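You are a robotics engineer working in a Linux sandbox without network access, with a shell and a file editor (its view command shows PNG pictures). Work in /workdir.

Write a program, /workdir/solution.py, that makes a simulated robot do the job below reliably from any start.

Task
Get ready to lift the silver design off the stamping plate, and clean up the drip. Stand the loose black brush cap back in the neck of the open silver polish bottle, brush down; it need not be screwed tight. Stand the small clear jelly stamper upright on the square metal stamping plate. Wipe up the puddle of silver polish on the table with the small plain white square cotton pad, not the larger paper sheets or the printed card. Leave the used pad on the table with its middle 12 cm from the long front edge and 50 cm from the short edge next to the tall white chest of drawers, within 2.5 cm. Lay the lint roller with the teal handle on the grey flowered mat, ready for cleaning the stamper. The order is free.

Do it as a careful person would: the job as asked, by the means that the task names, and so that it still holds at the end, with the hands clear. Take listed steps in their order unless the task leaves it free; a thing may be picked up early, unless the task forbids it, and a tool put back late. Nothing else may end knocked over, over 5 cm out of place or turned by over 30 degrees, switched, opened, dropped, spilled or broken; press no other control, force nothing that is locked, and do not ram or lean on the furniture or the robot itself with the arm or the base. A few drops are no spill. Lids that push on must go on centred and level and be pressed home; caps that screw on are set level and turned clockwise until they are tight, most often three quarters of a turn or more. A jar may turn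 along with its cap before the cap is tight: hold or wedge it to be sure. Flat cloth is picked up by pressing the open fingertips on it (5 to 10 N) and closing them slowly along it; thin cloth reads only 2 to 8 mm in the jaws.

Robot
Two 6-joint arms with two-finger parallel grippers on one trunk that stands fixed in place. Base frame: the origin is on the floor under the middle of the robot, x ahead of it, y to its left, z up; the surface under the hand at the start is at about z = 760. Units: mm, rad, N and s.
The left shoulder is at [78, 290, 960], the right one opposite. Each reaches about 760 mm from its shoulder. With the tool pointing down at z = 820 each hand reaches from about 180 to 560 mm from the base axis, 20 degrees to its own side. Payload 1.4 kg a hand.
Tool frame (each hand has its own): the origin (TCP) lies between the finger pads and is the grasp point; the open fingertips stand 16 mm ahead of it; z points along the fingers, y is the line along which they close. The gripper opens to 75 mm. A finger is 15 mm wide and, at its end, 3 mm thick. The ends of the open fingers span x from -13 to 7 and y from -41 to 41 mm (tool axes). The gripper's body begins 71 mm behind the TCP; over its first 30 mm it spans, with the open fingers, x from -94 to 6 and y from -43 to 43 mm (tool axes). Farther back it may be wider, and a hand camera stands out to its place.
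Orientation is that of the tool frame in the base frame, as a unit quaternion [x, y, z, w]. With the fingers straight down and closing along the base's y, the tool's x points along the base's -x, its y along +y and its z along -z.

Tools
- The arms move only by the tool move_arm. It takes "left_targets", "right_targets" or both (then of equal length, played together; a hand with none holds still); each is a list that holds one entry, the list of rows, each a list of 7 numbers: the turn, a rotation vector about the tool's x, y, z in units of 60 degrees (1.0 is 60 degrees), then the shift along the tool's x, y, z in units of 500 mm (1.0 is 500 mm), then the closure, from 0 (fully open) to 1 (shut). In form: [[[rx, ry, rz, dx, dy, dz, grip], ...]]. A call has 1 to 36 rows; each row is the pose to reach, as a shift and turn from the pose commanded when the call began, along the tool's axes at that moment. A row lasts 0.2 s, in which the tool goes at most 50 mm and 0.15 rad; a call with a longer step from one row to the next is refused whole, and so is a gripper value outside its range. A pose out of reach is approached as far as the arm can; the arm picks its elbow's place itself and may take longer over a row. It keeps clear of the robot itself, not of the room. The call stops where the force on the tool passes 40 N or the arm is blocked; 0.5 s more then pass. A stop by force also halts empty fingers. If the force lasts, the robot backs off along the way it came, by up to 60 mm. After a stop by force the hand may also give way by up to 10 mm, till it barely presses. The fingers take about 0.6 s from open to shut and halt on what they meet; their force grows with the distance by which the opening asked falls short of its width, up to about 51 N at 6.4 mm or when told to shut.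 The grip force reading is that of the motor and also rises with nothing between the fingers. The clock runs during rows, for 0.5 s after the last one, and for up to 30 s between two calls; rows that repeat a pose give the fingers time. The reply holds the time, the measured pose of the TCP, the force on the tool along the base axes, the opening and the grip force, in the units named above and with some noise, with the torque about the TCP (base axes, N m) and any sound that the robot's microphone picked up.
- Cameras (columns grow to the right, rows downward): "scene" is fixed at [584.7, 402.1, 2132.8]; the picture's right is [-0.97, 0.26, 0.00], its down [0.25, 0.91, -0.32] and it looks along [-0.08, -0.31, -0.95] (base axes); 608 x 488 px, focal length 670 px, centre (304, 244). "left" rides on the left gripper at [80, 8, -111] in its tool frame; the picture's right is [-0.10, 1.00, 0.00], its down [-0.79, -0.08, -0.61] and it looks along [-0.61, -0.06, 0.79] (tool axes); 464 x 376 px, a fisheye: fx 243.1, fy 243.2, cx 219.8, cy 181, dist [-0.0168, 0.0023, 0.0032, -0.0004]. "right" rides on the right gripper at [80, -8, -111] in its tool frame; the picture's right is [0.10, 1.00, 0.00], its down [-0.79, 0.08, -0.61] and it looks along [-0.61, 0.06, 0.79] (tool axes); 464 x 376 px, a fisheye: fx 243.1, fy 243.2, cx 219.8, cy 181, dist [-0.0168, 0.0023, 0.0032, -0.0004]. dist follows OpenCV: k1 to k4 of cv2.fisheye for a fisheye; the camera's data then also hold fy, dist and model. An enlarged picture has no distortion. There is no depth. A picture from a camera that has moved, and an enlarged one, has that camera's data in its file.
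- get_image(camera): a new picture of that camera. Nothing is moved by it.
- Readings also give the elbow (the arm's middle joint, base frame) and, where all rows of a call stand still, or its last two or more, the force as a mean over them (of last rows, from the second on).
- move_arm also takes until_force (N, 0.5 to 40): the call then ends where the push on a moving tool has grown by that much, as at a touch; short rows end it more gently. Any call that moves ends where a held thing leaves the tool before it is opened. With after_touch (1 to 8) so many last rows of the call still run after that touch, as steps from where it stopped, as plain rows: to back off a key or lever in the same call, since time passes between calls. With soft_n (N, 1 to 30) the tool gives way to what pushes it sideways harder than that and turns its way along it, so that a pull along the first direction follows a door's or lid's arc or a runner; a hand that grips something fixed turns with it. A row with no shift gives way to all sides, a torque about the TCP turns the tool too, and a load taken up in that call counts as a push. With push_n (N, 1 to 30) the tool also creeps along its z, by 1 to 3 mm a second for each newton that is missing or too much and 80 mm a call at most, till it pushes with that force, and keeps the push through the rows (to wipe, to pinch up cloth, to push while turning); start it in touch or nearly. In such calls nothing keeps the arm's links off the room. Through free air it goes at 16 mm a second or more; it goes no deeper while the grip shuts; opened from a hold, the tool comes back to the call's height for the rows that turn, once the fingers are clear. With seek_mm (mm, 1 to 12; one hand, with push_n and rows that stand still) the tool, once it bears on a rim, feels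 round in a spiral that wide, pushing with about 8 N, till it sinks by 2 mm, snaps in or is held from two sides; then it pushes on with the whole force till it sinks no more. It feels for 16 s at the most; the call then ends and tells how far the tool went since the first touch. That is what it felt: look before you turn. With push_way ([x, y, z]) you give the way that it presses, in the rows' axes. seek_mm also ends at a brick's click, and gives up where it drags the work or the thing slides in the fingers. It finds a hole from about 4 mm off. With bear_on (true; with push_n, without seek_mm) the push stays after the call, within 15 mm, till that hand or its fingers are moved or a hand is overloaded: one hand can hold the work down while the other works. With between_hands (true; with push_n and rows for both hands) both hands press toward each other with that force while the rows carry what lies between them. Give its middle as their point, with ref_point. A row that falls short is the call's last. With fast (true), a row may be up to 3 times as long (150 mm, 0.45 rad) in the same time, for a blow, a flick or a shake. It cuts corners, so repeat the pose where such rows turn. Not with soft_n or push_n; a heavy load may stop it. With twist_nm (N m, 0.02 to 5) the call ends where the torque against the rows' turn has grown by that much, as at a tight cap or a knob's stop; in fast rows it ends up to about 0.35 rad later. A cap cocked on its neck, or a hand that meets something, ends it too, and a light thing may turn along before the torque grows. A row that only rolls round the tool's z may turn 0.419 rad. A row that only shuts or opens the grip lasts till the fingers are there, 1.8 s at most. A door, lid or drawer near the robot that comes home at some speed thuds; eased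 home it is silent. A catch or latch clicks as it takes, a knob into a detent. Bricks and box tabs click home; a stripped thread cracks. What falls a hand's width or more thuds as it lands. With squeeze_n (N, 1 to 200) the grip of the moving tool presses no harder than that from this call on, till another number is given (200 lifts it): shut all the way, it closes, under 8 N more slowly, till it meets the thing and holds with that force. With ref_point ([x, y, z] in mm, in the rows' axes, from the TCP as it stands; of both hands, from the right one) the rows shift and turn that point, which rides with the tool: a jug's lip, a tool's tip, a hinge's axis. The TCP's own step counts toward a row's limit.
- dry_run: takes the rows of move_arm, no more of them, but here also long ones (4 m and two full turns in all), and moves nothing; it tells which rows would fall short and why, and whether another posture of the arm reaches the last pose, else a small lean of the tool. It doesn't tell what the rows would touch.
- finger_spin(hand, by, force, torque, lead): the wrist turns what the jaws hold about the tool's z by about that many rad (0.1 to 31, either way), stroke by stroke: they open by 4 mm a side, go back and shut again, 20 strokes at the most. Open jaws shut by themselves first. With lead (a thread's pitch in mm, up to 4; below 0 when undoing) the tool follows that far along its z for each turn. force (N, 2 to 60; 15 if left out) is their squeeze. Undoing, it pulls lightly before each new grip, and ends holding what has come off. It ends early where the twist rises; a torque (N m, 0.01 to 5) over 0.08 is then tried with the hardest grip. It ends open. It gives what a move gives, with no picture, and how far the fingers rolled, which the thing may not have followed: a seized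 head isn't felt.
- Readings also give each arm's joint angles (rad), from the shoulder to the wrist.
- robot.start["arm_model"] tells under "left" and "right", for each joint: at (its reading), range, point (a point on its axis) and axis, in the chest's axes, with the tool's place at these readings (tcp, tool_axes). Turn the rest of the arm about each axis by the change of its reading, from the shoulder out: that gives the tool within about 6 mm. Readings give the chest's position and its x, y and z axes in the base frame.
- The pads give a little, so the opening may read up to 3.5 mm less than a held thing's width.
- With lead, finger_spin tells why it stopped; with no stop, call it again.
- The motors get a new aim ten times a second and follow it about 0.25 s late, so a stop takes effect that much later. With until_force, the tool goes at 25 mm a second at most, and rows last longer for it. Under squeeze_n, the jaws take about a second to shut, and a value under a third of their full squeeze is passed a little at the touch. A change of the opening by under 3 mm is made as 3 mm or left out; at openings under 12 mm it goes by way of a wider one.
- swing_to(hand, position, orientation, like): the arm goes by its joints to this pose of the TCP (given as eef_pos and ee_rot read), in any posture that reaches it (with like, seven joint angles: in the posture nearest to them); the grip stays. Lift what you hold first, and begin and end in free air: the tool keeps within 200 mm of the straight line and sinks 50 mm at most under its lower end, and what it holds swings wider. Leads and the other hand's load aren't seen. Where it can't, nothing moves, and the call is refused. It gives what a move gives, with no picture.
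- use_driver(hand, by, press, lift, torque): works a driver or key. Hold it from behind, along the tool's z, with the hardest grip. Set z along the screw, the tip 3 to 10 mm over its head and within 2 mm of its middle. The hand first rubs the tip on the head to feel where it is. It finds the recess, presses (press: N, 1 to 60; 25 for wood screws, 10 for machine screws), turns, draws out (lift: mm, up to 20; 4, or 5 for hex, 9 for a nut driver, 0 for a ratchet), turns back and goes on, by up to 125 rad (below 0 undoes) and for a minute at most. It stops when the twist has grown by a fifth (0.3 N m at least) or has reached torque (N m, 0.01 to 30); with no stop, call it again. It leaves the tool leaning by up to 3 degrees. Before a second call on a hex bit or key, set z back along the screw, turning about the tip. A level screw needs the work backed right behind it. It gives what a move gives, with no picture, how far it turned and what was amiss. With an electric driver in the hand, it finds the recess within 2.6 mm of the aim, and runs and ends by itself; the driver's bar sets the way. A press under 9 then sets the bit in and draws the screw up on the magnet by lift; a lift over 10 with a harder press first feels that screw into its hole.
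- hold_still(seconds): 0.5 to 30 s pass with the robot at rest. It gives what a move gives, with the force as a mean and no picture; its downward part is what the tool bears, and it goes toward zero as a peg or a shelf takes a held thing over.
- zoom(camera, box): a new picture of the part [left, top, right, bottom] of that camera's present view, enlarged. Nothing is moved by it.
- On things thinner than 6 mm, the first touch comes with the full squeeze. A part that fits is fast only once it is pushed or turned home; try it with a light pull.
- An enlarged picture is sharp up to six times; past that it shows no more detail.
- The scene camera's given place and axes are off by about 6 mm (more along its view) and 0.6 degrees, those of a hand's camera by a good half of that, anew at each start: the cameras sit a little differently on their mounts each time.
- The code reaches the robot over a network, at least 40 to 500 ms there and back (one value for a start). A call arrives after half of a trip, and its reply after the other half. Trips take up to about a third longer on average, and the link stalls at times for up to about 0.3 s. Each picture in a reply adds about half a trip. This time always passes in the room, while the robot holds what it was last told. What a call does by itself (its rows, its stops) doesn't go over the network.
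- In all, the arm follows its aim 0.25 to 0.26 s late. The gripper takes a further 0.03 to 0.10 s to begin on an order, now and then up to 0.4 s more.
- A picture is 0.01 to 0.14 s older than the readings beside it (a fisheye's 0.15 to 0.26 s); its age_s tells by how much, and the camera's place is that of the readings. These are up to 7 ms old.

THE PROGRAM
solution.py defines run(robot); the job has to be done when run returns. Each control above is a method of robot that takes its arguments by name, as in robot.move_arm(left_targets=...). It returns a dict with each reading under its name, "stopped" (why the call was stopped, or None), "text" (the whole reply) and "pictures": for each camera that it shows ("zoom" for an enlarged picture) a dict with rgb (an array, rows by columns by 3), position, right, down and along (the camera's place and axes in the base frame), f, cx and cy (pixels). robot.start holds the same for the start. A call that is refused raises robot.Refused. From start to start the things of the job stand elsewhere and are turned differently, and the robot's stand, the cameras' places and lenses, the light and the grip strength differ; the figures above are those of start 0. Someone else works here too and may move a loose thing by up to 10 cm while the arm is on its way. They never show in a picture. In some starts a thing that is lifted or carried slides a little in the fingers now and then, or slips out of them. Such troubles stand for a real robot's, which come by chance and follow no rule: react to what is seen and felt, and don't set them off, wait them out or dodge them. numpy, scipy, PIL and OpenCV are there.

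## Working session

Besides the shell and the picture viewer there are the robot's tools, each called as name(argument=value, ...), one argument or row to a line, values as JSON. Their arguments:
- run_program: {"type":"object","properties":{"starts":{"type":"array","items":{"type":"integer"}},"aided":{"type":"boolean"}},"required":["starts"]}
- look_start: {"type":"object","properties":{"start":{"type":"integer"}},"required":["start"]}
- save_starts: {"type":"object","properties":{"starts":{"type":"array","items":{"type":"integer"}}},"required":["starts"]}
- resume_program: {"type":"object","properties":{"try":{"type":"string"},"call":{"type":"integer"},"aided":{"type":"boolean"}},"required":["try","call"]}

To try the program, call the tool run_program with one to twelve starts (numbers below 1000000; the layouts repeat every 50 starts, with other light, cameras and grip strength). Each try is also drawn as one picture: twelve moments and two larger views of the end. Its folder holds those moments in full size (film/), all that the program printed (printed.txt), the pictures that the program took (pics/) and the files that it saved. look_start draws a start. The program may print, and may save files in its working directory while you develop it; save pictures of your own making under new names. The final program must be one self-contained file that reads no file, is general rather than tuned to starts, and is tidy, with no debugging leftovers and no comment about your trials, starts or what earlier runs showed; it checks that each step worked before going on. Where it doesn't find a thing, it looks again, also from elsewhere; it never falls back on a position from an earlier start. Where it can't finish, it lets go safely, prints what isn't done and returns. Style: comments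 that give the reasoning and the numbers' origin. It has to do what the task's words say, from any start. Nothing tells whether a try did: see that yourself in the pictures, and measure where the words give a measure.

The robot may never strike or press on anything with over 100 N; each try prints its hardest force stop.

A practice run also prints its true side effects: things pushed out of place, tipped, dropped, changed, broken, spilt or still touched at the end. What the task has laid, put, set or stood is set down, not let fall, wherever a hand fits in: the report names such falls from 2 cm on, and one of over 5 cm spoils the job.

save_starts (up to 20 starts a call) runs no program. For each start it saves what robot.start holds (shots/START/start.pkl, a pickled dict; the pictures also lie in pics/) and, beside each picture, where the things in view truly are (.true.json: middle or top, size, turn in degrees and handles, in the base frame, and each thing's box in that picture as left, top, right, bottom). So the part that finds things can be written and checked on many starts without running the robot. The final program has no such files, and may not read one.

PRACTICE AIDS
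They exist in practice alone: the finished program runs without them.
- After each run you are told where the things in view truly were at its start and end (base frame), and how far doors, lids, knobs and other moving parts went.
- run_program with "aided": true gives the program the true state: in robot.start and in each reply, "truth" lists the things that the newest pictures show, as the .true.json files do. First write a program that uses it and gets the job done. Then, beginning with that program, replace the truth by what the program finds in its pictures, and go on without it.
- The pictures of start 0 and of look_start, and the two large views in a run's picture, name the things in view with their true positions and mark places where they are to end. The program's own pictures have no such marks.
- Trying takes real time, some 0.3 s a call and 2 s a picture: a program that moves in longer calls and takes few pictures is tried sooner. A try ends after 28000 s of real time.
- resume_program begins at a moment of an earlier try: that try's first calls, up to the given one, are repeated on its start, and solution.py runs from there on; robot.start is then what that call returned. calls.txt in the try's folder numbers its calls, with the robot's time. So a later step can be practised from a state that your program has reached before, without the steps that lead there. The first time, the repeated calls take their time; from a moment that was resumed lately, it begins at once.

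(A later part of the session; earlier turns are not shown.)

```bash
cd /workdir; python - <<'E'
from ed import *
sub('e_things.py','''        """A sheet's corner has two of its sides, but is plain; the plate is etched all over."""
        detail = np.abs(plan.blurred(plan.relief, 0.4) - plan.blurred(plan.relief, 1.0))
''','''        """A sheet's corner has two of its sides, but is plain; the plate is etched all over, or mirrors a lamp."""
        detail = np.abs(plan.blurred(plan.relief, 0.4) - plan.blurred(plan.relief, 1.0))
        detail += plan.view.rgb.min(2) > 240
''')
cut('f_survey.py','    def seek(self, shape, plan):','    def _credible','''    def candidates(self, shape, plan):
        """The places in a plan at which a thing may be, with their scores, the best first."""
        found = shape.find(plan, 16, self.left.get(shape))
        if shape is STAMPER:  # the rings of stands and bottles are like its own, but far clearer
            rings = [ring for rival in (NAIL_STAND, BOTTLE, CAPPED) for ring in rival.find(plan, 16)]
            found = [(x, score) for x, score in found
                     if all(np.linalg.norm(x - place) > 26 or rival < max(0.45, 1.3 * score) for place, rival in rings)]
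        return [(x, score) for x, score in found if self._credible(shape, x)]

    def seek(self, shape, plan):
        """Notes the place at which a plan shows a thing, if it does."""
        for x, score in self.candidates(shape, plan)[:1]:
            if score > shape.least:
                self.places[shape] = x

''')
sub('h_job.py','''    def stand_stamper(self):
        self.need(STAMPER, PLATE)
''','''    def guess_stamper(self):
        """Over a flower its rings score little better than look-alikes; the hand camera tells before it grips."""
        for x, score in self.survey.candidates(STAMPER, self.survey.around()):
            if score > STAMPER.least / 2 and all(np.linalg.norm(x - other) > 15 for other in self.guesses):
                self.guesses.append(x)
                self.survey.places[STAMPER] = x
                return

    def stand_stamper(self):
        if self.survey[STAMPER] is None:
            self.guess_stamper()
        self.need(STAMPER, PLATE)
''')
sub('h_job.py','''        self.left = {}
''','''        self.left, self.guesses = {}, []
''')
E
python lint.py | tail -1; python t118.py 065_start288 0,1,2; cat > t119.py <<'E'
"saturation of the mat plans, and plate scores, in first surveys"
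import dev,sys,glob,numpy as np
from multiprocessing import Pool
M=dev.load()
def one(run):
    V=[v for v in dev.views(run,M) if v.tag=='mat']
    if not V: return
    n=V[0].extra['n'];W=[v for v in V if v.extra['n']==n];c=W[0].extra['centre'];P=M.Plan(W,c,(140,210),0.4,25)
    sat=(P.view.rgb.min(2)>240).sum()*.16
    if sat<100: return run,round(sat),None
    F=M.PLATE.find(P,16);t=[q for x,q in F if np.linalg.norm(x[:2]-c[:2]-[-9,12])<5];o=[q for x,q in F if np.linalg.norm(x[:2]-c[:2]-[-9,12])>5]
    return run,round(sat),np.round([max(t+[-1]),max(o)],2).tolist()
if __name__=='__main__':
    runs=[f[5:-10] for f in sorted(glob.glob('runs/05[1-9]*/views.pkl')+glob.glob('runs/06[0-5]*/views.pkl'))]
    R=[r for r in Pool(2).map(one,runs,1) if r];print(len(R),[r for r in R if r[2]])
E
OMP_NUM_THREADS=1 python t119.py
```

```text
2180 lines []
53 the stamper [(array([-58., 107.]), 0.4), (array([-113.,  179.]), 0.25), (array([-59., 110.]), 0.23), (array([-117.,  178.]), 0.2), (array([-20., -71.]), 0.16)]
53 the plate [(array([-113.,  156.]), 0.19), (array([-113.,  123.]), 0.15), (array([113., -53.]), 0.13), (array([-113.,  169.]), 0.13), (array([113., 180.]), 0.12)]
103 the stamper [(array([-113.,  179.]), 0.25), (array([ 5., 92.]), 0.2), (array([-90., -66.]), 0.19), (array([-20., -71.]), 0.16), (array([-9., 58.]), 0.13)]
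103 the plate [(array([113., -53.]), 0.15), (array([-113.,  123.]), 0.15), (array([113., 180.]), 0.12), (array([ 112., -112.]), 0.1), (array([-113.,  181.]), 0.1)]
205 the stamper [(array([-113.,  179.]), 0.25), (array([-116.,  178.]), 0.21), (array([ 5., 93.]), 0.21), (array([-19., -74.]), 0.14), (array([-50., -89.]), 0.13)]
205 the plate [(array([113., -53.]), 0.16), (array([-113.,  181.]), 0.12), (array([113., 180.]), 0.12), (array([-113.,  123.]), 0.11), (array([ -13., -137.]), 0.09)]
77 [('051_start14', 2499, [0.9900000095367432, 0.5099999904632568]), ('051_start16', 326, [0.9399999976158142, 0.5]), ('051_start18', 271, [0.8999999761581421, 0.4699999988079071]), ('051_start20', 338, [1.1399999856948853, 0.5799999833106995]), ('051_start21', 1135, [1.0399999618530273, 0.5299999713897705]), ('051_start22', 6065, [1.090000033378601, 0.5699999928474426]), ('052_start14', 2508, [0.9900000095367432, 0.5199999809265137]), ('052_start27', 2025, [0.8799999952316284, 0.4099999964237213]), ('052_start28', 133, [0.36000001430511475, 0.2199999988079071]), ('052_start29', 5211, [0.9599999785423279, 0.4300000071525574]), ('053_start28', 135, [0.3700000047683716, 0.25]), ('053_start29', 5211, [0.9599999785423279, 0.4300000071525574]), ('054_start52', 5011, [0.9700000286102295, 0.47999998927116394]), ('054_start56', 3833, [1.0700000524520874, 0.5600000023841858]), ('054_start57', 139, [0.949999988079071, 0.4699999988079071]), ('054_start58', 1269, [1.1100000143051147, 0.5799999833106995]), ('055_start61', 2029, [1.0700000524520874, 0.5699999928474426]), ('055_start63', 362, [0.9700000286102295, 0.5099999904632568]), ('055_start68', 436, [1.0099999904632568, 0.5]), ('055_start69', 159, [0.9599999785423279, 0.49000000953674316]), ('055_start71', 193, [0.9900000095367432, 0.5199999809265137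]), ('058_start138', 1081, [1.0, 0.5099999904632568]), ('058_start139', 411, [0.9900000095367432, 0.47999998927116394]), ('058_start39', 804, [0.6399999856948853, 0.33000001311302185]), ('058_start88', 2037, [0.33000001311302185, 0.20999999344348907]), ('061_start138', 1079, [1.0199999809265137, 0.5]), ('061_start139', 415, [0.9900000095367432, 0.47999998927116394]), ('061_start39', 805, [0.6399999856948853, 0.3199999928474426]), ('061_start88', 2013, [0.33000001311302185, 0.20999999344348907]), ('062_start138', 1078, [1.0199999809265137, 0.5099999904632568]), ('062_start188', 2213, [1.0099999904632568, 0.47999998927116394]), ('062_start189', 822, [1.0099999904632568, 0.4699999988079071]), ('062_start238', 145, [0.7900000214576721, 0.38999998569488525]), ('062_start239', 146, [0.9100000262260437, 0.41999998688697815]), ('062_start39', 804, [0.6399999856948853, 0.33000001311302185]), ('064_start138', 1080, [1.0199999809265137, 0.5099999904632568]), ('064_start239', 145, [0.9100000262260437, 0.41999998688697815]), ('064_start39', 804, [0.6399999856948853, 0.33000001311302185]), ('065_start189', 822, [1.0099999904632568, 0.47999998927116394]), ('065_start39', 804, [0.6399999856948853, 0.33000001311302185])]
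```

```bash
cd /workdir && ls && wc -l src/*.py && cat opts.json && grep -n "240" src/*.py | head
```

```text
__pycache__
both.sh
capd.py
capviews.pkl
data.py
dev.py
devrun.py
e1.py
e2.py
e3.py
e4.py
ed.py
edges.pkl
exp1.py
exp10.py
exp11.py
exp12.py
exp13.py
exp14.py
exp15.py
exp16.py
exp17.py
exp18.py
exp2.py
exp3.py
exp4.py
exp5.py
exp6.py
exp7.py
exp8.py
exp9.py
feas.py
gripviews.pkl
kin0.py
lay.py
lib.py
lint.py
loc0.py
opts.json
ov.py
pics
runs
shots
show.py
side.py
solution.py
solution_056.py
solution_063.py
src
src_027
src_039
src_041
src_047
src_048
src_051
src_052
src_053
src_054
src_055
src_056
src_058
src_062
start0
stub.py
t1.py
t10.py
t100.py
t101.py
t102.py
t103.py
t104.py
t105.py
t106.py
t107.py
t108.py
t109.py
t11.py
t110.py
t111.py
t112.py
t113.py
t114.py
t115.py
t116.py
t117.py
t118.py
t119.py
t12.py
t13.py
t14.py
t15.py
t16.py
t17.py
t18.py
t19.py
t2.py
t20.py
t21.py
t22.py
t23.py
t24.py
t25.py
t26.py
t27.py
t28.py
t29.py
t3.py
t30.py
t31.py
t32.py
t33.py
t34.py
t35.py
t36.py
t37.py
t38.py
t39.py
t4.py
t40.py
t41.py
t42.py
t43.py
t44.py
t45.py
t46.py
t47.py
t48.py
t49.py
t5.py
t50.py
t51.py
t52.py
t53.py
t54.py
t55.py
t56.py
t57.py
t58.py
t6.py
t60.py
t61.py
t62.py
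t63.py
t64.py
t65.py
t66.py
t67.py
t68.py
t69.py
t7.py
t70.py
t71.py
t72.py
t73.py
t74.py
t75.py
t76.py
t77.py
t78.py
t79.py
t8.py
t80.py
t81.py
t82.py
t83.py
t84.py
t85.py
t86.py
t87.py
t88.py
t89.py
t9.py
t90.py
t91.py
t92.py
t93.py
t94.py
t95.py
t96.py
t97.py
t98.py
t99.py
tools.py
v
vis0.py
   323 src/a_core.py
   130 src/b_outline.py
   318 src/c_arm.py
   100 src/d_plan.py
   252 src/e_things.py
   156 src/f_survey.py
   492 src/g_errand.py
   408 src/h_job.py
  2179 total
{"tries":4}
src/e_things.py:142:        detail += plan.view.rgb.min(2) > 240
```

```bash
cd /workdir && cat t118.py && cat t119.py && grep -n "class Plate" -A 90 src/*.py | cut -d- -f2- | head -140
```

```text
import dev,sys,numpy as np,cv2
from PIL import Image
M=dev.load();np.set_printoptions(precision=2,suppress=True)
run=sys.argv[1];V=[v for v in dev.views(run,M) if v.tag=='mat'];ns=sorted({v.extra['n'] for v in V});ims=[]
for k in map(int,sys.argv[2].split(',')):
    W=[v for v in V if v.extra['n']==ns[k]];c=W[0].extra['centre']
    P=M.Plan(W,c,(140,210),0.4,25)
    for s in (M.STAMPER,M.PLATE): print(ns[k],s.name,[(np.r_[x[:2]-c[:2]].round(),round(float(q),2)) for x,q in s.find(P,16)[:5]])
    ims.append(P.view.rgb[150:650,380:1050])
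Image.fromarray(np.hstack(ims).astype(np.uint8)).save('v/b.png')
"saturation of the mat plans, and plate scores, in first surveys"
import dev,sys,glob,numpy as np
from multiprocessing import Pool
M=dev.load()
def one(run):
    V=[v for v in dev.views(run,M) if v.tag=='mat']
    if not V: return
    n=V[0].extra['n'];W=[v for v in V if v.extra['n']==n];c=W[0].extra['centre'];P=M.Plan(W,c,(140,210),0.4,25)
    sat=(P.view.rgb.min(2)>240).sum()*.16
    if sat<100: return run,round(sat),None
    F=M.PLATE.find(P,16);t=[q for x,q in F if np.linalg.norm(x[:2]-c[:2]-[-9,12])<5];o=[q for x,q in F if np.linalg.norm(x[:2]-c[:2]-[-9,12])>5]
    return run,round(sat),np.round([max(t+[-1]),max(o)],2).tolist()
if __name__=='__main__':
    runs=[f[5:-10] for f in sorted(glob.glob('runs/05[1-9]*/views.pkl')+glob.glob('runs/06[0-5]*/views.pkl'))]
    R=[r for r in Pool(2).map(one,runs,1) if r];print(len(R),[r for r in R if r[2]])
src/e_things.py:138:class Plate(Square):
139-    def cue(self, plan):
140-        """A sheet's corner has two of its sides, but is plain; the plate is etched all over, or mirrors a lamp."""
141-        detail = np.abs(plan.blurred(plan.relief, 0.4) - plan.blurred(plan.relief, 1.0))
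142-        detail += plan.view.rgb.min(2) > 240
143-        busy = np.minimum(plan.blurred(np.minimum(detail, 0.04), 3) / 0.02, 1)
144-        return 0.8 * (plan.blurred(busy, 12) - 1)
145-
146-    def judge(self, plan, x, score):
147-        """It may be as grey as the mat; still its tint differs by 2 per cent along all four sides."""
148-        middle, rgb = lifted(x, self.z), plan.blurred(plan.view.rgb, 0.6)
149-        sides = np.array(self.lines(x, plan.view.C)) - middle
150-        inside, outside = (np.percentile(plan.view.sample(middle + k * sides, rgb), 25, axis=1) for k in (0.92, 1.1))
151-        step = np.log((inside + 12) / (outside + 12))
152-        step -= 0.9 * step.mean(1, keepdims=True)  # shadows and the mat's flowers make steps of brightness
153-        return score - 0.25 * max(1 - np.linalg.norm(step, axis=1).min() / 0.02, 0)
154-
155-
156-CAP_RADIUS, CAP_LENGTH, BRUSH_END = 8.15, 32.0, 61.0  # the last counts from the cap's top
157-
158-
159-def cap_lines(top, axis, eye):
160-    """The outline of the cap and its stem; axis points from its top to the brush."""
161-    mouth = top + CAP_LENGTH * axis
162-    return [*flanks(top, mouth, CAP_RADIUS, eye, 17), arc(top + 0.8 * axis, axis, 8.0, eye, 1.2, 5.08, 11),
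163-            arc(mouth, axis, CAP_RADIUS, eye, -1.3, 1.3, 11), *flanks(mouth + 3 * axis, mouth + 16 * axis, 2.0, eye, 6)]
164-
165-
166-class LyingCap(Shape):
167-    """Its place is that of the middle of its body, which is black and has no pattern."""
168-
169-    headings = np.radians(np.arange(0, 360, 6.0))
170-    radius, z = CAP_LENGTH / 2, MAT_Z + 9
171-
172-    def lines(self, x, eye):
173-        axis = heading(x[..., 2])
174-        return cap_lines(lifted(x, self.z) - self.radius * axis, axis, eye)
175-
176-    def blocks(self, x):
177-        return [block(x, 0, self.z + CAP_RADIUS, (self.radius, CAP_RADIUS))]
178-
179-    def cue(self, plan):
180-        dark = plan.blurred(plan.relief < -0.35, 4)
181-        return plan.overhead(np.minimum(dark, 0.6), self.z) - 0.6
182-
183-    def judge(self, plan, x, score):
184-        along = plan.along(grid(lifted(x, self.z + 3), (13, 6), 1.0, x[2]).transpose(1, 0, 2))
185-        return score + along.mean() + 2 * np.minimum(along, 0).mean()  # its shading runs lengthwise
186-
187-    def stem(self, plan, x):
188-        """Over 1.5 where a bright strip with two clear edges goes on from the body; elsewhere mostly under 0.7."""
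189-        strip = grid(lifted(x, self.z) + 25 * heading(x[2]), (7, 4), 0.5, x[2]).transpose(1, 0, 2)
190-        edges = plan.along(strip).mean(1)
191-        bright = np.percentile(plan.view.sample(strip, plan.relief), 15, axis=1)
192-        return edges[:8].max() + edges[9:].max() + bright[4:13].max()
193-
194-    def find(self, plan, count=8, expected=None):
195-        """Its body fits either way round, so the stem decides."""
196-        found = [(way, score + 0.1 * self.stem(plan, way))
197-                 for x, score in super().find(plan, count, expected) for way in (x, x + [0, 0, np.pi])]
198-        return sorted(found, key=lambda f: -f[1])
199-
200-
201-class Roller(Shape):
202-    """Its heading points from the handle to the roll; its place is where the two meet."""
203-
204-    radius, z = 106.5, TABLE_Z + 23
205-    ROLL_RADIUS, ROLL_END = 23.0, 103.0
206-    HANDLE = ((-104, 7.0), (-88, 11.0), (-60, 10.4), (-14, 7.6))  # place along it, radius
207-
208-    def lines(self, x, eye):
209-        middle, axis = lifted(x, self.z), heading(x[..., 2])
210-        side = unit(np.cross(axis, eye - middle))[..., None, :]
211-        places = np.linspace(-104, -14, 25)[:, None]
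212-        spine = middle[..., None, :] + places * axis[..., None, :]
213-        radii = np.interp(places, *zip(*self.HANDLE))
214-        ends = [middle + s * axis for s in (2.0, self.ROLL_END)]
215-        return [spine + radii * side, spine - radii * side, arc(middle - 106 * axis, axis, 5.5, eye, 1.6, 4.7, 5),
216-                *flanks(*ends, self.ROLL_RADIUS, eye, 13),
217-                *(arc(end, axis, self.ROLL_RADIUS, eye, -1.3, 1.3, 15) for end in ends)]
218-
219-    def blocks(self, x):
220-        return [block(x, 0, self.z + 23, (56, self.ROLL_RADIUS), 50), block(x, 0, self.z + 11, (53, 11), -53)]
221-
222-    def find(self, plan, count=8, expected=None):
223-        """Tries each long teal patch as the handle, either way round."""
224-        hue, saturation, _ = cv2.split(cv2.cvtColor(cv2.GaussianBlur(plan.view.rgb, (0, 0), 1), cv2.COLOR_RGB2HSV))
225-        teal = plan.overhead(np.uint8((np.abs(hue - 94.0) < 14) & (saturation > 75)), self.z)
226-        labels, count = ndimage.label(broad(teal, 3 / plan.step))
227-        found = []
228-        for label in range(1, count + 1):
```

```bash
cd /workdir && cat src/a_core.py src/b_outline.py
```

```text
"""Cap into the bottle, stamper onto the plate, lint roller onto the mat, puddle wiped, pad put by.

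The arms' readings are off by millimetres and degrees, and the brush has 1.3 mm of play in the
bottle's neck, so all is done by sight. The scene camera maps the flowered mat and finds the things
by their outlines; each hand finds its own true pose by matching its picture against that map.
After every step the arms park and the table is surveyed anew. That tells whether the step worked,
and where a thing that has slipped or been moved now is.
"""
import contextlib
import copy
import itertools

import cv2
import numpy as np
from scipy import ndimage
from scipy.optimize import least_squares
from scipy.spatial.transform import Rotation

# All lengths are mm; the things' sizes were measured in enlarged pictures. Places count from the
# robot's base, but along the table's axes: x from its front to its back, y to the left. The robot
# may stand at a slant to the table; "facing" is its heading in these axes.
TABLE_Z = 760.0
MAT_Z = 761.0
MAT_HALF = np.array([142.5, 210.0])
UP = np.array([0.0, 0.0, 1.0])


class Trouble(Exception):
    """A step did not work out; the caller may look again and retry."""


def thrice(attempt):
    for _ in range(2):
        with contextlib.suppress(Trouble):
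            return attempt()
    return attempt()


# ---------------------------------------------------------------- geometry

def turn(axis, angle):
    return Rotation.from_rotvec(np.multiply.outer(angle, np.eye(3)[axis])).as_matrix()


def heading(angle):
    return np.stack([np.cos(angle), np.sin(angle), np.zeros_like(angle)], -1)


def unit(v):
    return v / np.linalg.norm(v, axis=-1, keepdims=True)


def rotvec(R):
    return Rotation.from_matrix(R).as_rotvec()


def spin(v):
    return Rotation.from_rotvec(v).as_matrix()


def at_height(p, z):
    return np.array([p[0], p[1], z], float)


def combinations(*values):
    return [a.ravel() for a in np.meshgrid(*values, indexing="ij")]


def leaning(azimuth, lean):
    """Tool axes with the fingers leaning from straight down toward an azimuth, closing level."""
    return turn(2, azimuth) @ turn(1, np.pi - lean)


def grid(centre, half, step, yaw=0.0):
    """Points of a level rectangle; rows run along its own x, columns along its y."""
    x, y = (np.arange(-h, h + step / 2, step) for h in half)
    R = turn(2, yaw)
    return centre + x[:, None, None] * R[:, 0] + y[None, :, None] * R[:, 1]


def corners(centre, half, yaw=0.0):
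    signs = np.array([[1, 1], [1, -1], [-1, -1], [-1, 1]])
    return centre + (signs * half) @ turn(2, yaw)[:, :2].T


def grey(rgb):
    return cv2.cvtColor(rgb, cv2.COLOR_RGB2GRAY).astype(np.float32)


def peak(values):
    """Place of the largest value along the last axis, refined by a parabola, and that value."""
    k = np.clip(values.argmax(-1), 1, values.shape[-1] - 2)[..., None]
    a, b, c = (np.take_along_axis(values, k + i, -1)[..., 0] for i in (-1, 0, 1))
    return k[..., 0] + np.clip((c - a) / np.maximum(2 * (2 * b - a - c), 1e-9), -1, 1), b


# ---------------------------------------------------------------- cameras

class View:
    """A picture and the camera that took it."""

    def __init__(self, picture):
        self.rgb = picture["rgb"]
        self.C = np.array(picture["position"], float)
        u, _, vt = np.linalg.svd(np.stack([picture[k] for k in ("right", "down", "along")], 1))
        self.R = u @ vt
        self.f = np.array([picture["f"], picture.get("fy", picture["f"])])
        self.centre = np.array([picture["cx"], picture["cy"]]) - 0.5  # arrays index pixel middles
        self.dist = picture["dist"] if picture.get("model") == "fisheye" else None
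        self.size = np.array(self.rgb.shape[1::-1])

    def placed(self, C, R):
        other = copy.copy(self)
        other.C, other.R = C, R
        return other

    def nudged(self, v):
        return self.placed(self.C + v[3:6], self.R @ spin(v[:3]))

    def _stretch(self, angle):
        return np.polyval([*self.dist[::-1], 1.0], angle * angle)

    def pixels(self, points):
        d = (np.asarray(points, float) - self.C) @ self.R
        if self.dist is None:
            return d[..., :2] / np.maximum(d[..., 2:], 1e-3) * self.f + self.centre
        r = np.hypot(d[..., :1], d[..., 1:2]) + 1e-9
        angle = np.arctan2(r, d[..., 2:])
        return d[..., :2] / r * angle * self._stretch(angle) * self.f + self.centre

    def rays(self, pixels):
        n = (np.asarray(pixels, float) - self.centre) / self.f
        if self.dist is None:
            return unit(np.concatenate([n, np.ones_like(n[..., :1])], -1)) @ self.R.T
        angle = r = np.linalg.norm(n, axis=-1, keepdims=True) + 1e-9
        for _ in range(3):
            angle = r / self._stretch(angle)
        return np.concatenate([n / r * np.sin(angle), np.cos(angle)], -1) @ self.R.T

    def hit(self, pixels, z):
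        d = self.rays(pixels)
        return self.C + d * (z - self.C[2]) / np.minimum(d[..., 2:], -1e-3)

    def inset(self, points):
        """How many pixels inside the picture's frame the points fall."""
        uv = self.pixels(points)
        return np.minimum(uv, self.size - 1 - uv).min(-1)

    def sample(self, points, image=None):
        uv = self.pixels(points).astype(np.float32)
        return cv2.remap(self.rgb if image is None else image, uv, None, cv2.INTER_LINEAR,
                         borderMode=cv2.BORDER_REPLICATE)


def mosaic(views, points):
    """Colours of a 2-D array of points, blended from overlapping views; black where unseen."""
    total = np.zeros(points.shape, np.float32)
    weight = np.zeros(points.shape[:2] + (1,), np.float32)
    for view in views:
        w = np.clip(view.inset(points), 0, 30)[..., None]
        if w.any():
            total += view.sample(points) * w
            weight += w
    return total / np.maximum(weight, 1e-6)


class SceneCamera:
    """The fixed camera. Its given place is only approximate, until the mat has refined it."""

    def __init__(self, robot, facing):
        view, R = View(robot.start["pictures"]["scene"]), turn(2, facing)
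        self.robot, self.view = robot, view.placed(R @ view.C, R @ view.R)

    def picture(self):
        picture = self.robot.get_image(camera="scene")["pictures"]["scene"]
        return View(picture).placed(self.view.C, self.view.R)

    def cover(self, outline, step):
        """Enlarged pictures that together show a convex outline at about step mm a pixel."""
        view = self.view
        uv = view.pixels(outline)
        depth = (outline.mean(0) - view.C) @ view.R[:, 2]
        size = view.size * np.clip(step * view.f[0] / depth, 1 / 6, 1)
        low = np.clip(uv.min(0), 0, view.size - size)
        high = np.clip(uv.max(0) - size, low, view.size - size)
        counts = np.ceil((high - low) / (0.95 * size)).astype(int) + 1
        views = []
        for u, v in zip(*combinations(*(np.linspace(*a) for a in zip(low, high, counts)))):
            box = np.float32([u, v] + size * np.array([[0, 0], [1, 0], [1, 1], [0, 1]]))
            if cv2.intersectConvexConvex(box, np.float32(uv))[0] > 1:
                reply = self.robot.zoom(camera="scene", box=box[[0, 2]].ravel().tolist())
                views.append(View(reply["pictures"]["zoom"]).placed(view.C, view.R))
        return views


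def find_mat(view, near, widest):
    """Middle and turn of the rectangle of the mat's size that is darker inside than outside on all four sides."""
    step, best = 4.0, (0.0,)
    nx, ny = np.round(MAT_HALF / step).astype(int)
    for yaw in np.radians(np.arange(-widest, widest + 1, 1.5)):
        points = grid(near, (400, 520), step, yaw)
        shade = np.log(grey(view.sample(points)) + 5)
        score = 0.0
        for axis, half, length in ((0, nx, ny), (1, ny, nx)):
            rise = np.roll(shade, -2, axis) - np.roll(shade, 2, axis)
            for side in (1, -1):
                edge = ndimage.uniform_filter1d(np.clip(side * rise, -0.4, 0.4), 2 * length, 1 - axis)
                score = score + np.roll(edge, -side * half, axis) / 4
        k = np.unravel_index(score.argmax(), score.shape)
        best = max(best, (score[k], points[k], yaw), key=lambda b: b[0])
    if best[0] < 0.12:
        raise Trouble("the mat is not in sight")
    return best[1:]


class Mat:
    """The flowered mat: a sharp top view of it is the map by which the hands find their place."""

    STEP = 0.4

    def __init__(self, scene, near):
        self.scene, self.centre, self._rays = scene, near, {}
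        self.refresh(trust=1.0)

    def outline(self, margin=0.0):
        return corners(self.centre, MAT_HALF + margin, self.yaw)

    def local(self, points):
        return ((points - self.centre) @ turn(2, self.yaw))[..., :2]

    def refresh(self, trust=1e4):
        """Finds the mat and maps it. Only the first time may that move the scene camera's place."""
        self.centre, self.yaw = find_mat(self.scene.picture(), self.centre, 30)
        self._fit_edges(self.scene.cover(self.outline(30), self.STEP), trust)
        self.points = grid(self.centre, MAT_HALF + 25, self.STEP, self.yaw)
        self.rgb = mosaic(self.views, self.points)
        self.grey = grey(self.rgb)
        seen = ndimage.minimum_filter(self.grey, 9) > 0
        self._soft = cv2.GaussianBlur(self.grey, (0, 0), 1.2) * seen

    def _fit_edges(self, views, trust):
        """Four straight edges of known length fix the camera's height and lean over the table."""
        given, centre, yaw = self.scene.view, self.centre, self.yaw
        v = np.zeros(9)

        def errors(v, edges):
            camera, R = given.nudged(v), turn(2, yaw + v[8])
            off = [((camera.hit(uv, MAT_Z) - centre - [v[6], v[7], 0]) @ R)[:, axis] - place
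                   for axis, place, uv in edges]
            return np.concatenate(off + [trust * v[:3] / 0.06, trust * v[3:6] / 50])

        for reach in (12, 3, 1.5):
            edges, camera = [], given.nudged(v)
            self.views = [view.placed(camera.C, camera.R) for view in views]
            for axis, side in ((0, 1), (0, -1), (1, 1), (1, -1)):
                along = np.arange(20 - MAT_HALF[1 - axis], MAT_HALF[1 - axis] - 20, 3.0)
                out = side * turn(2, self.yaw)[:, axis]
                line = self.centre + MAT_HALF[axis] * out + along[:, None] * turn(2, self.yaw)[:, 1 - axis]
                shade = grey(mosaic(self.views, line[:, None] + np.arange(-reach, reach, 0.2)[:, None] * out))
                k, rise = peak(ndimage.gaussian_filter1d(shade, 2, axis=1, order=1))
                good = (rise > 2) & (shade.min(1) > 0)
                found = line + (0.2 * k - reach)[:, None] * out
                edges.append((axis, side * MAT_HALF[axis], camera.pixels(found[good])))
            fit = least_squares(errors, v, args=(edges,), loss="cauchy", f_scale=reach / 10,
                                x_scale=[0.001] * 3 + [1] * 5 + [0.001])
            v = fit.x
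            self.centre, self.yaw = centre + [v[6], v[7], 0], yaw + v[8]
        if (np.abs(fit.fun) < 0.3).sum() < 150:
            raise Trouble("the mat's edges are not clear")
        self.scene.view = camera = given.nudged(v)
        self.views = [view.placed(camera.C, camera.R) for view in views]

    def _expected(self, view):
        """The map as a camera would see it, and where it is known."""
        key = (*view.f, *view.centre)
        if key not in self._rays:
            u, v = ((np.arange(2 * n) + 0.5) / 2 - 0.5 for n in view.size)
            self._rays[key] = (view.rays(np.stack(np.meshgrid(u, v), -1)) @ view.R).astype(np.float32)
        d = self._rays[key] @ (view.R.T @ turn(2, self.yaw)).astype(np.float32)
        start = self.local(view.C) - self.local(self.points[0, 0])
        place = (start + d[..., :2] * ((MAT_Z - view.C[2]) / np.minimum(d[..., 2:], -1e-3))) / self.STEP
        image = cv2.remap(self._soft, place[..., ::-1].astype(np.float32), None, cv2.INTER_LINEAR)
        image, known = (cv2.resize(a, tuple(view.size), interpolation=cv2.INTER_AREA)
                        for a in (image, np.float32(image > 0)))
        return image, known > 0.99

    def _matches(self, view, shade, reach, half):
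        """Map points and the pixels at which the patches round them are really seen."""
        expected, known = self._expected(view)
        known = ndimage.minimum_filter(known, 2 * half + 1, mode="constant")
        padded = cv2.copyMakeBorder(shade, *[reach] * 4, cv2.BORDER_REPLICATE)
        pairs = []
        for y, x in np.argwhere(known[::half, ::half]) * half:
            patch = expected[y - half:y + half + 1, x - half:x + half + 1]
            if patch.std() < 8:
                continue
            window = padded[y - half:y + half + 1 + 2 * reach, x - half:x + half + 1 + 2 * reach]
            fit = cv2.matchTemplate(window, patch, cv2.TM_CCOEFF_NORMED)
            _, best, _, (i, j) = cv2.minMaxLoc(fit)
            if best > 0.65 and 0 < min(i, j) and max(i, j) < 2 * reach:
                pairs.append((x, y, x + peak(fit[j])[0] - reach, y + peak(fit[:, i])[0] - reach))
        pairs = np.array(pairs, float).reshape(-1, 4)
        return view.hit(pairs[:, :2], MAT_Z), pairs[:, 2:]

    def locate(self, view, reach):
        """A hand camera's true place, searched within reach pixels; None if the match is poor."""
        shade, v = grey(view.rgb), np.zeros(6)

        def errors(v, points, seen):
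            return np.concatenate([(view.nudged(v).pixels(points) - seen).ravel(), v[:3] * 2, v[3:] / 30])

        for reach, half in ((reach, 14), (6, 10), (3, 8), (3, 8), (3, 8)):
            found, before = self._matches(view.nudged(v), shade, reach, half), v
            if len(found[0]) < 12:
                return None
            for scale in (reach / 3, reach / 10):
                fit = least_squares(errors, v, args=found, loss="cauchy", f_scale=scale,
                                    x_scale=[0.005] * 3 + [1] * 3)
                v = fit.x
            if reach == 3 and np.abs(v - before)[3:].max() < 0.3:
                break
        good = np.linalg.norm(fit.fun[:-6].reshape(-1, 2), axis=1) < 0.6
        return view.nudged(v) if good.sum() >= 45 and good.mean() > 0.6 else None


# ---------------------------------------------------------------- outlines

class Edges:
    """The edges of a view, faint and strong alike, against which outlines are scored."""

    def __init__(self, view, blur):
        self.view = view
        shade = cv2.GaussianBlur(np.log(view.rgb.astype(np.float32) + 12), (0, 0), blur)
        gy, gx = np.gradient(shade * blur, axis=(0, 1))
        field = np.dstack([(gx * gx - gy * gy).mean(2), (2 * gx * gy).mean(2)])  # doubled angles
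        energy = cv2.GaussianBlur((gx * gx + gy * gy).mean(2), (0, 0), 2 * blur)
        self.seen = seen = ndimage.minimum_filter(view.rgb.max(2), int(6 * blur)) > 0
        grain = 4 * np.percentile(energy[seen], 15) if seen.any() else 1.0
        self.field = field * (seen / (2 * energy + grain + 1e-4))[..., None].astype(np.float32)

    def along(self, line):
        """For lines (..., points, 3): about 1 where a piece follows an edge, -1 across one."""
        uv = self.view.pixels(line).astype(np.float32)
        t = unit(uv[..., 1:, :] - uv[..., :-1, :] + np.float32(1e-6))
        middle = (uv[..., 1:, :] + uv[..., :-1, :]) / 2
        field = lookup(self.field, middle)
        return (t[..., 1] ** 2 - t[..., 0] ** 2) * field[..., 0] - 2 * t[..., 0] * t[..., 1] * field[..., 1]

    def score(self, lines):
        return np.concatenate([self.along(line) for line in lines], -1).mean(-1)

    def length(self, lines):
        """How many pixels of the lines follow edges."""
        return sum((self.along(line) * np.linalg.norm(np.diff(self.view.pixels(line), axis=-2), axis=-1)).sum(-1)
                   for line in lines)


def lookup(image, uv):
    """Values of an image at any number of places; zero outside of it."""
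    flat = uv.reshape(-1, 2).astype(np.float32)
    padded = np.pad(flat, ((0, 512 - len(flat) % 512), (0, 0))).reshape(-1, 512, 2)
    values = cv2.remap(image, padded, None, cv2.INTER_LINEAR)
    return values.reshape(-1, *image.shape[2:])[:len(flat)].reshape(uv.shape[:-1] + image.shape[2:])


def search(score, start, reach, step, halvings=0):
    """The parameters within reach of start that score best, on a grid and then on finer ones."""
    best, reach, step = (np.array(a, float) for a in (start, reach, step))
    counts = np.round(reach / step).astype(int)
    for _ in range(halvings + 1):
        tried = best + np.stack(combinations(*(np.arange(-n, n + 1) for n in counts)), -1) * step
        scores = np.concatenate([score(part) for part in np.array_split(tried, len(tried) // 3000 + 1)])
        best, step, counts = tried[scores.argmax()], step / 2, np.minimum(counts, 2)
    return best, scores.max()


def arc(centre, axis, radius, eye, first=-np.pi, last=np.pi, count=33):
    """Part of a circle round an axis; the angles count from the side that faces the eye."""
    side = unit(np.cross(axis, eye - centre) + 1e-9)
    near = np.cross(side, axis)
    angles = np.linspace(first, last, count)[:, None]
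    return centre[..., None, :] + radius * (np.cos(angles) * near[..., None, :] + np.sin(angles) * side[..., None, :])


def flanks(a, b, radius, eye, count=9):
    """The two side outlines of a cylinder from a to b; radius may be a column, one for each point."""
    axis = unit(b - a)
    away = np.cross(axis, eye - a) + 1e-9
    distance = np.linalg.norm(away, axis=-1, keepdims=True)
    side, toward = away / distance, np.minimum(np.mean(radius) / distance, 1)
    line = a[..., None, :] + np.linspace(0, 1, count)[:, None] * (b - a)[..., None, :]
    return [line + radius * (toward * np.cross(side, axis) + s * np.sqrt(1 - toward ** 2) * side)[..., None, :]
            for s in (1, -1)]


def polyline(vertices, count):
    """Lines through vertices (..., n, 3), each side cut into count pieces."""
    return np.concatenate([np.linspace(vertices[..., i, :], vertices[..., i + 1, :], count, endpoint=False, axis=-2)
                           for i in range(vertices.shape[-2] - 1)] + [vertices[..., -1:, :]], -2)


def disc(radius):
    return cv2.getStructuringElement(cv2.MORPH_ELLIPSE, (2 * int(radius) + 1,) * 2)


def broad(mask, radius):
    """The parts of a mask in which a disc of so many pixels fits."""
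    return cv2.morphologyEx(np.uint8(mask), cv2.MORPH_OPEN, disc(radius)) > 0


class Plan(Edges):
    """Views from one place as one picture of a level rectangle, as if taken straight from above."""

    def __init__(self, views, centre, half, step, margin=0.0):
        self.points, self.step, self.z = grid(centre, np.add(half, margin), step), step, centre[2]
        eye = views[0].C
        cy, cx, f = (eye - self.points[0, 0]) / step + [0.5, 0.5, 0]
        super().__init__(View(dict(rgb=mosaic(views, self.points).astype(np.uint8), position=eye, right=[0, 1, 0],
                                   down=[1, 0, 0], along=-UP, f=f, cx=cx, cy=cy)), 1.2)
        shade, skip = np.log(grey(self.view.rgb) + 12), int(4 / step)
        coarse, rim = shade[::skip, ::skip], int(margin / 4) + 1
        ground = ndimage.percentile_filter(coarse[rim:-rim, rim:-rim], 30, 31)  # of the 12 cm around
        self.relief = shade - cv2.resize(np.pad(ground, rim, "edge"), tuple(self.view.size))

    def blurred(self, image, mm):
        return cv2.GaussianBlur(np.float32(image), (0, 0), mm / self.step)

    def distance_to(self, mask):
        """A function that gives the level distance of points from a mask; large outside the plan."""
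        nearness = np.maximum(100 - self.step * cv2.distanceTransform(np.uint8(~mask), cv2.DIST_L2, 5), 0)
        return lambda points: 100 - lookup(nearness, (points[..., 1::-1] - self.points[0, 0, 1::-1]) / self.step)

    def overhead(self, image, z):
        """An image of this plan, moved so that what is z high appears straight over its place."""
        zoom = self.zoom(z)
        warp = np.column_stack([zoom * np.eye(2), (1 - zoom) * self.view.centre])
        return cv2.warpAffine(image, warp, tuple(self.view.size), flags=cv2.INTER_LINEAR | cv2.WARP_INVERSE_MAP)

    def zoom(self, z):
        return (self.view.C[2] - self.z) / (self.view.C[2] - z)

    def scan(self, lines):
        """Scores at every place for an outline that is given round the origin, at about one height."""
        z = np.concatenate(lines)[:, 2].mean()
        ends = [polyline(line[:, 1::-1], 8) * self.zoom(z) / self.step for line in lines]
        t = unit(np.concatenate([np.diff(e, axis=0) for e in ends]) + 1e-9)
        uv = np.round(np.concatenate([(e[1:] + e[:-1]) / 2 for e in ends])).astype(int)
        half, total = np.abs(uv).max(), 0
        for channel, weight in enumerate((t[:, 1] ** 2 - t[:, 0] ** 2, -2 * t[:, 0] * t[:, 1])):
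            kernel = np.zeros((2 * half + 1,) * 2, np.float32)
            np.add.at(kernel, (uv[:, 1] + half, uv[:, 0] + half), weight / len(uv))
            total = total + cv2.filter2D(self.field[..., channel], -1, kernel, borderType=cv2.BORDER_CONSTANT)
        return self.overhead(total, z)
```

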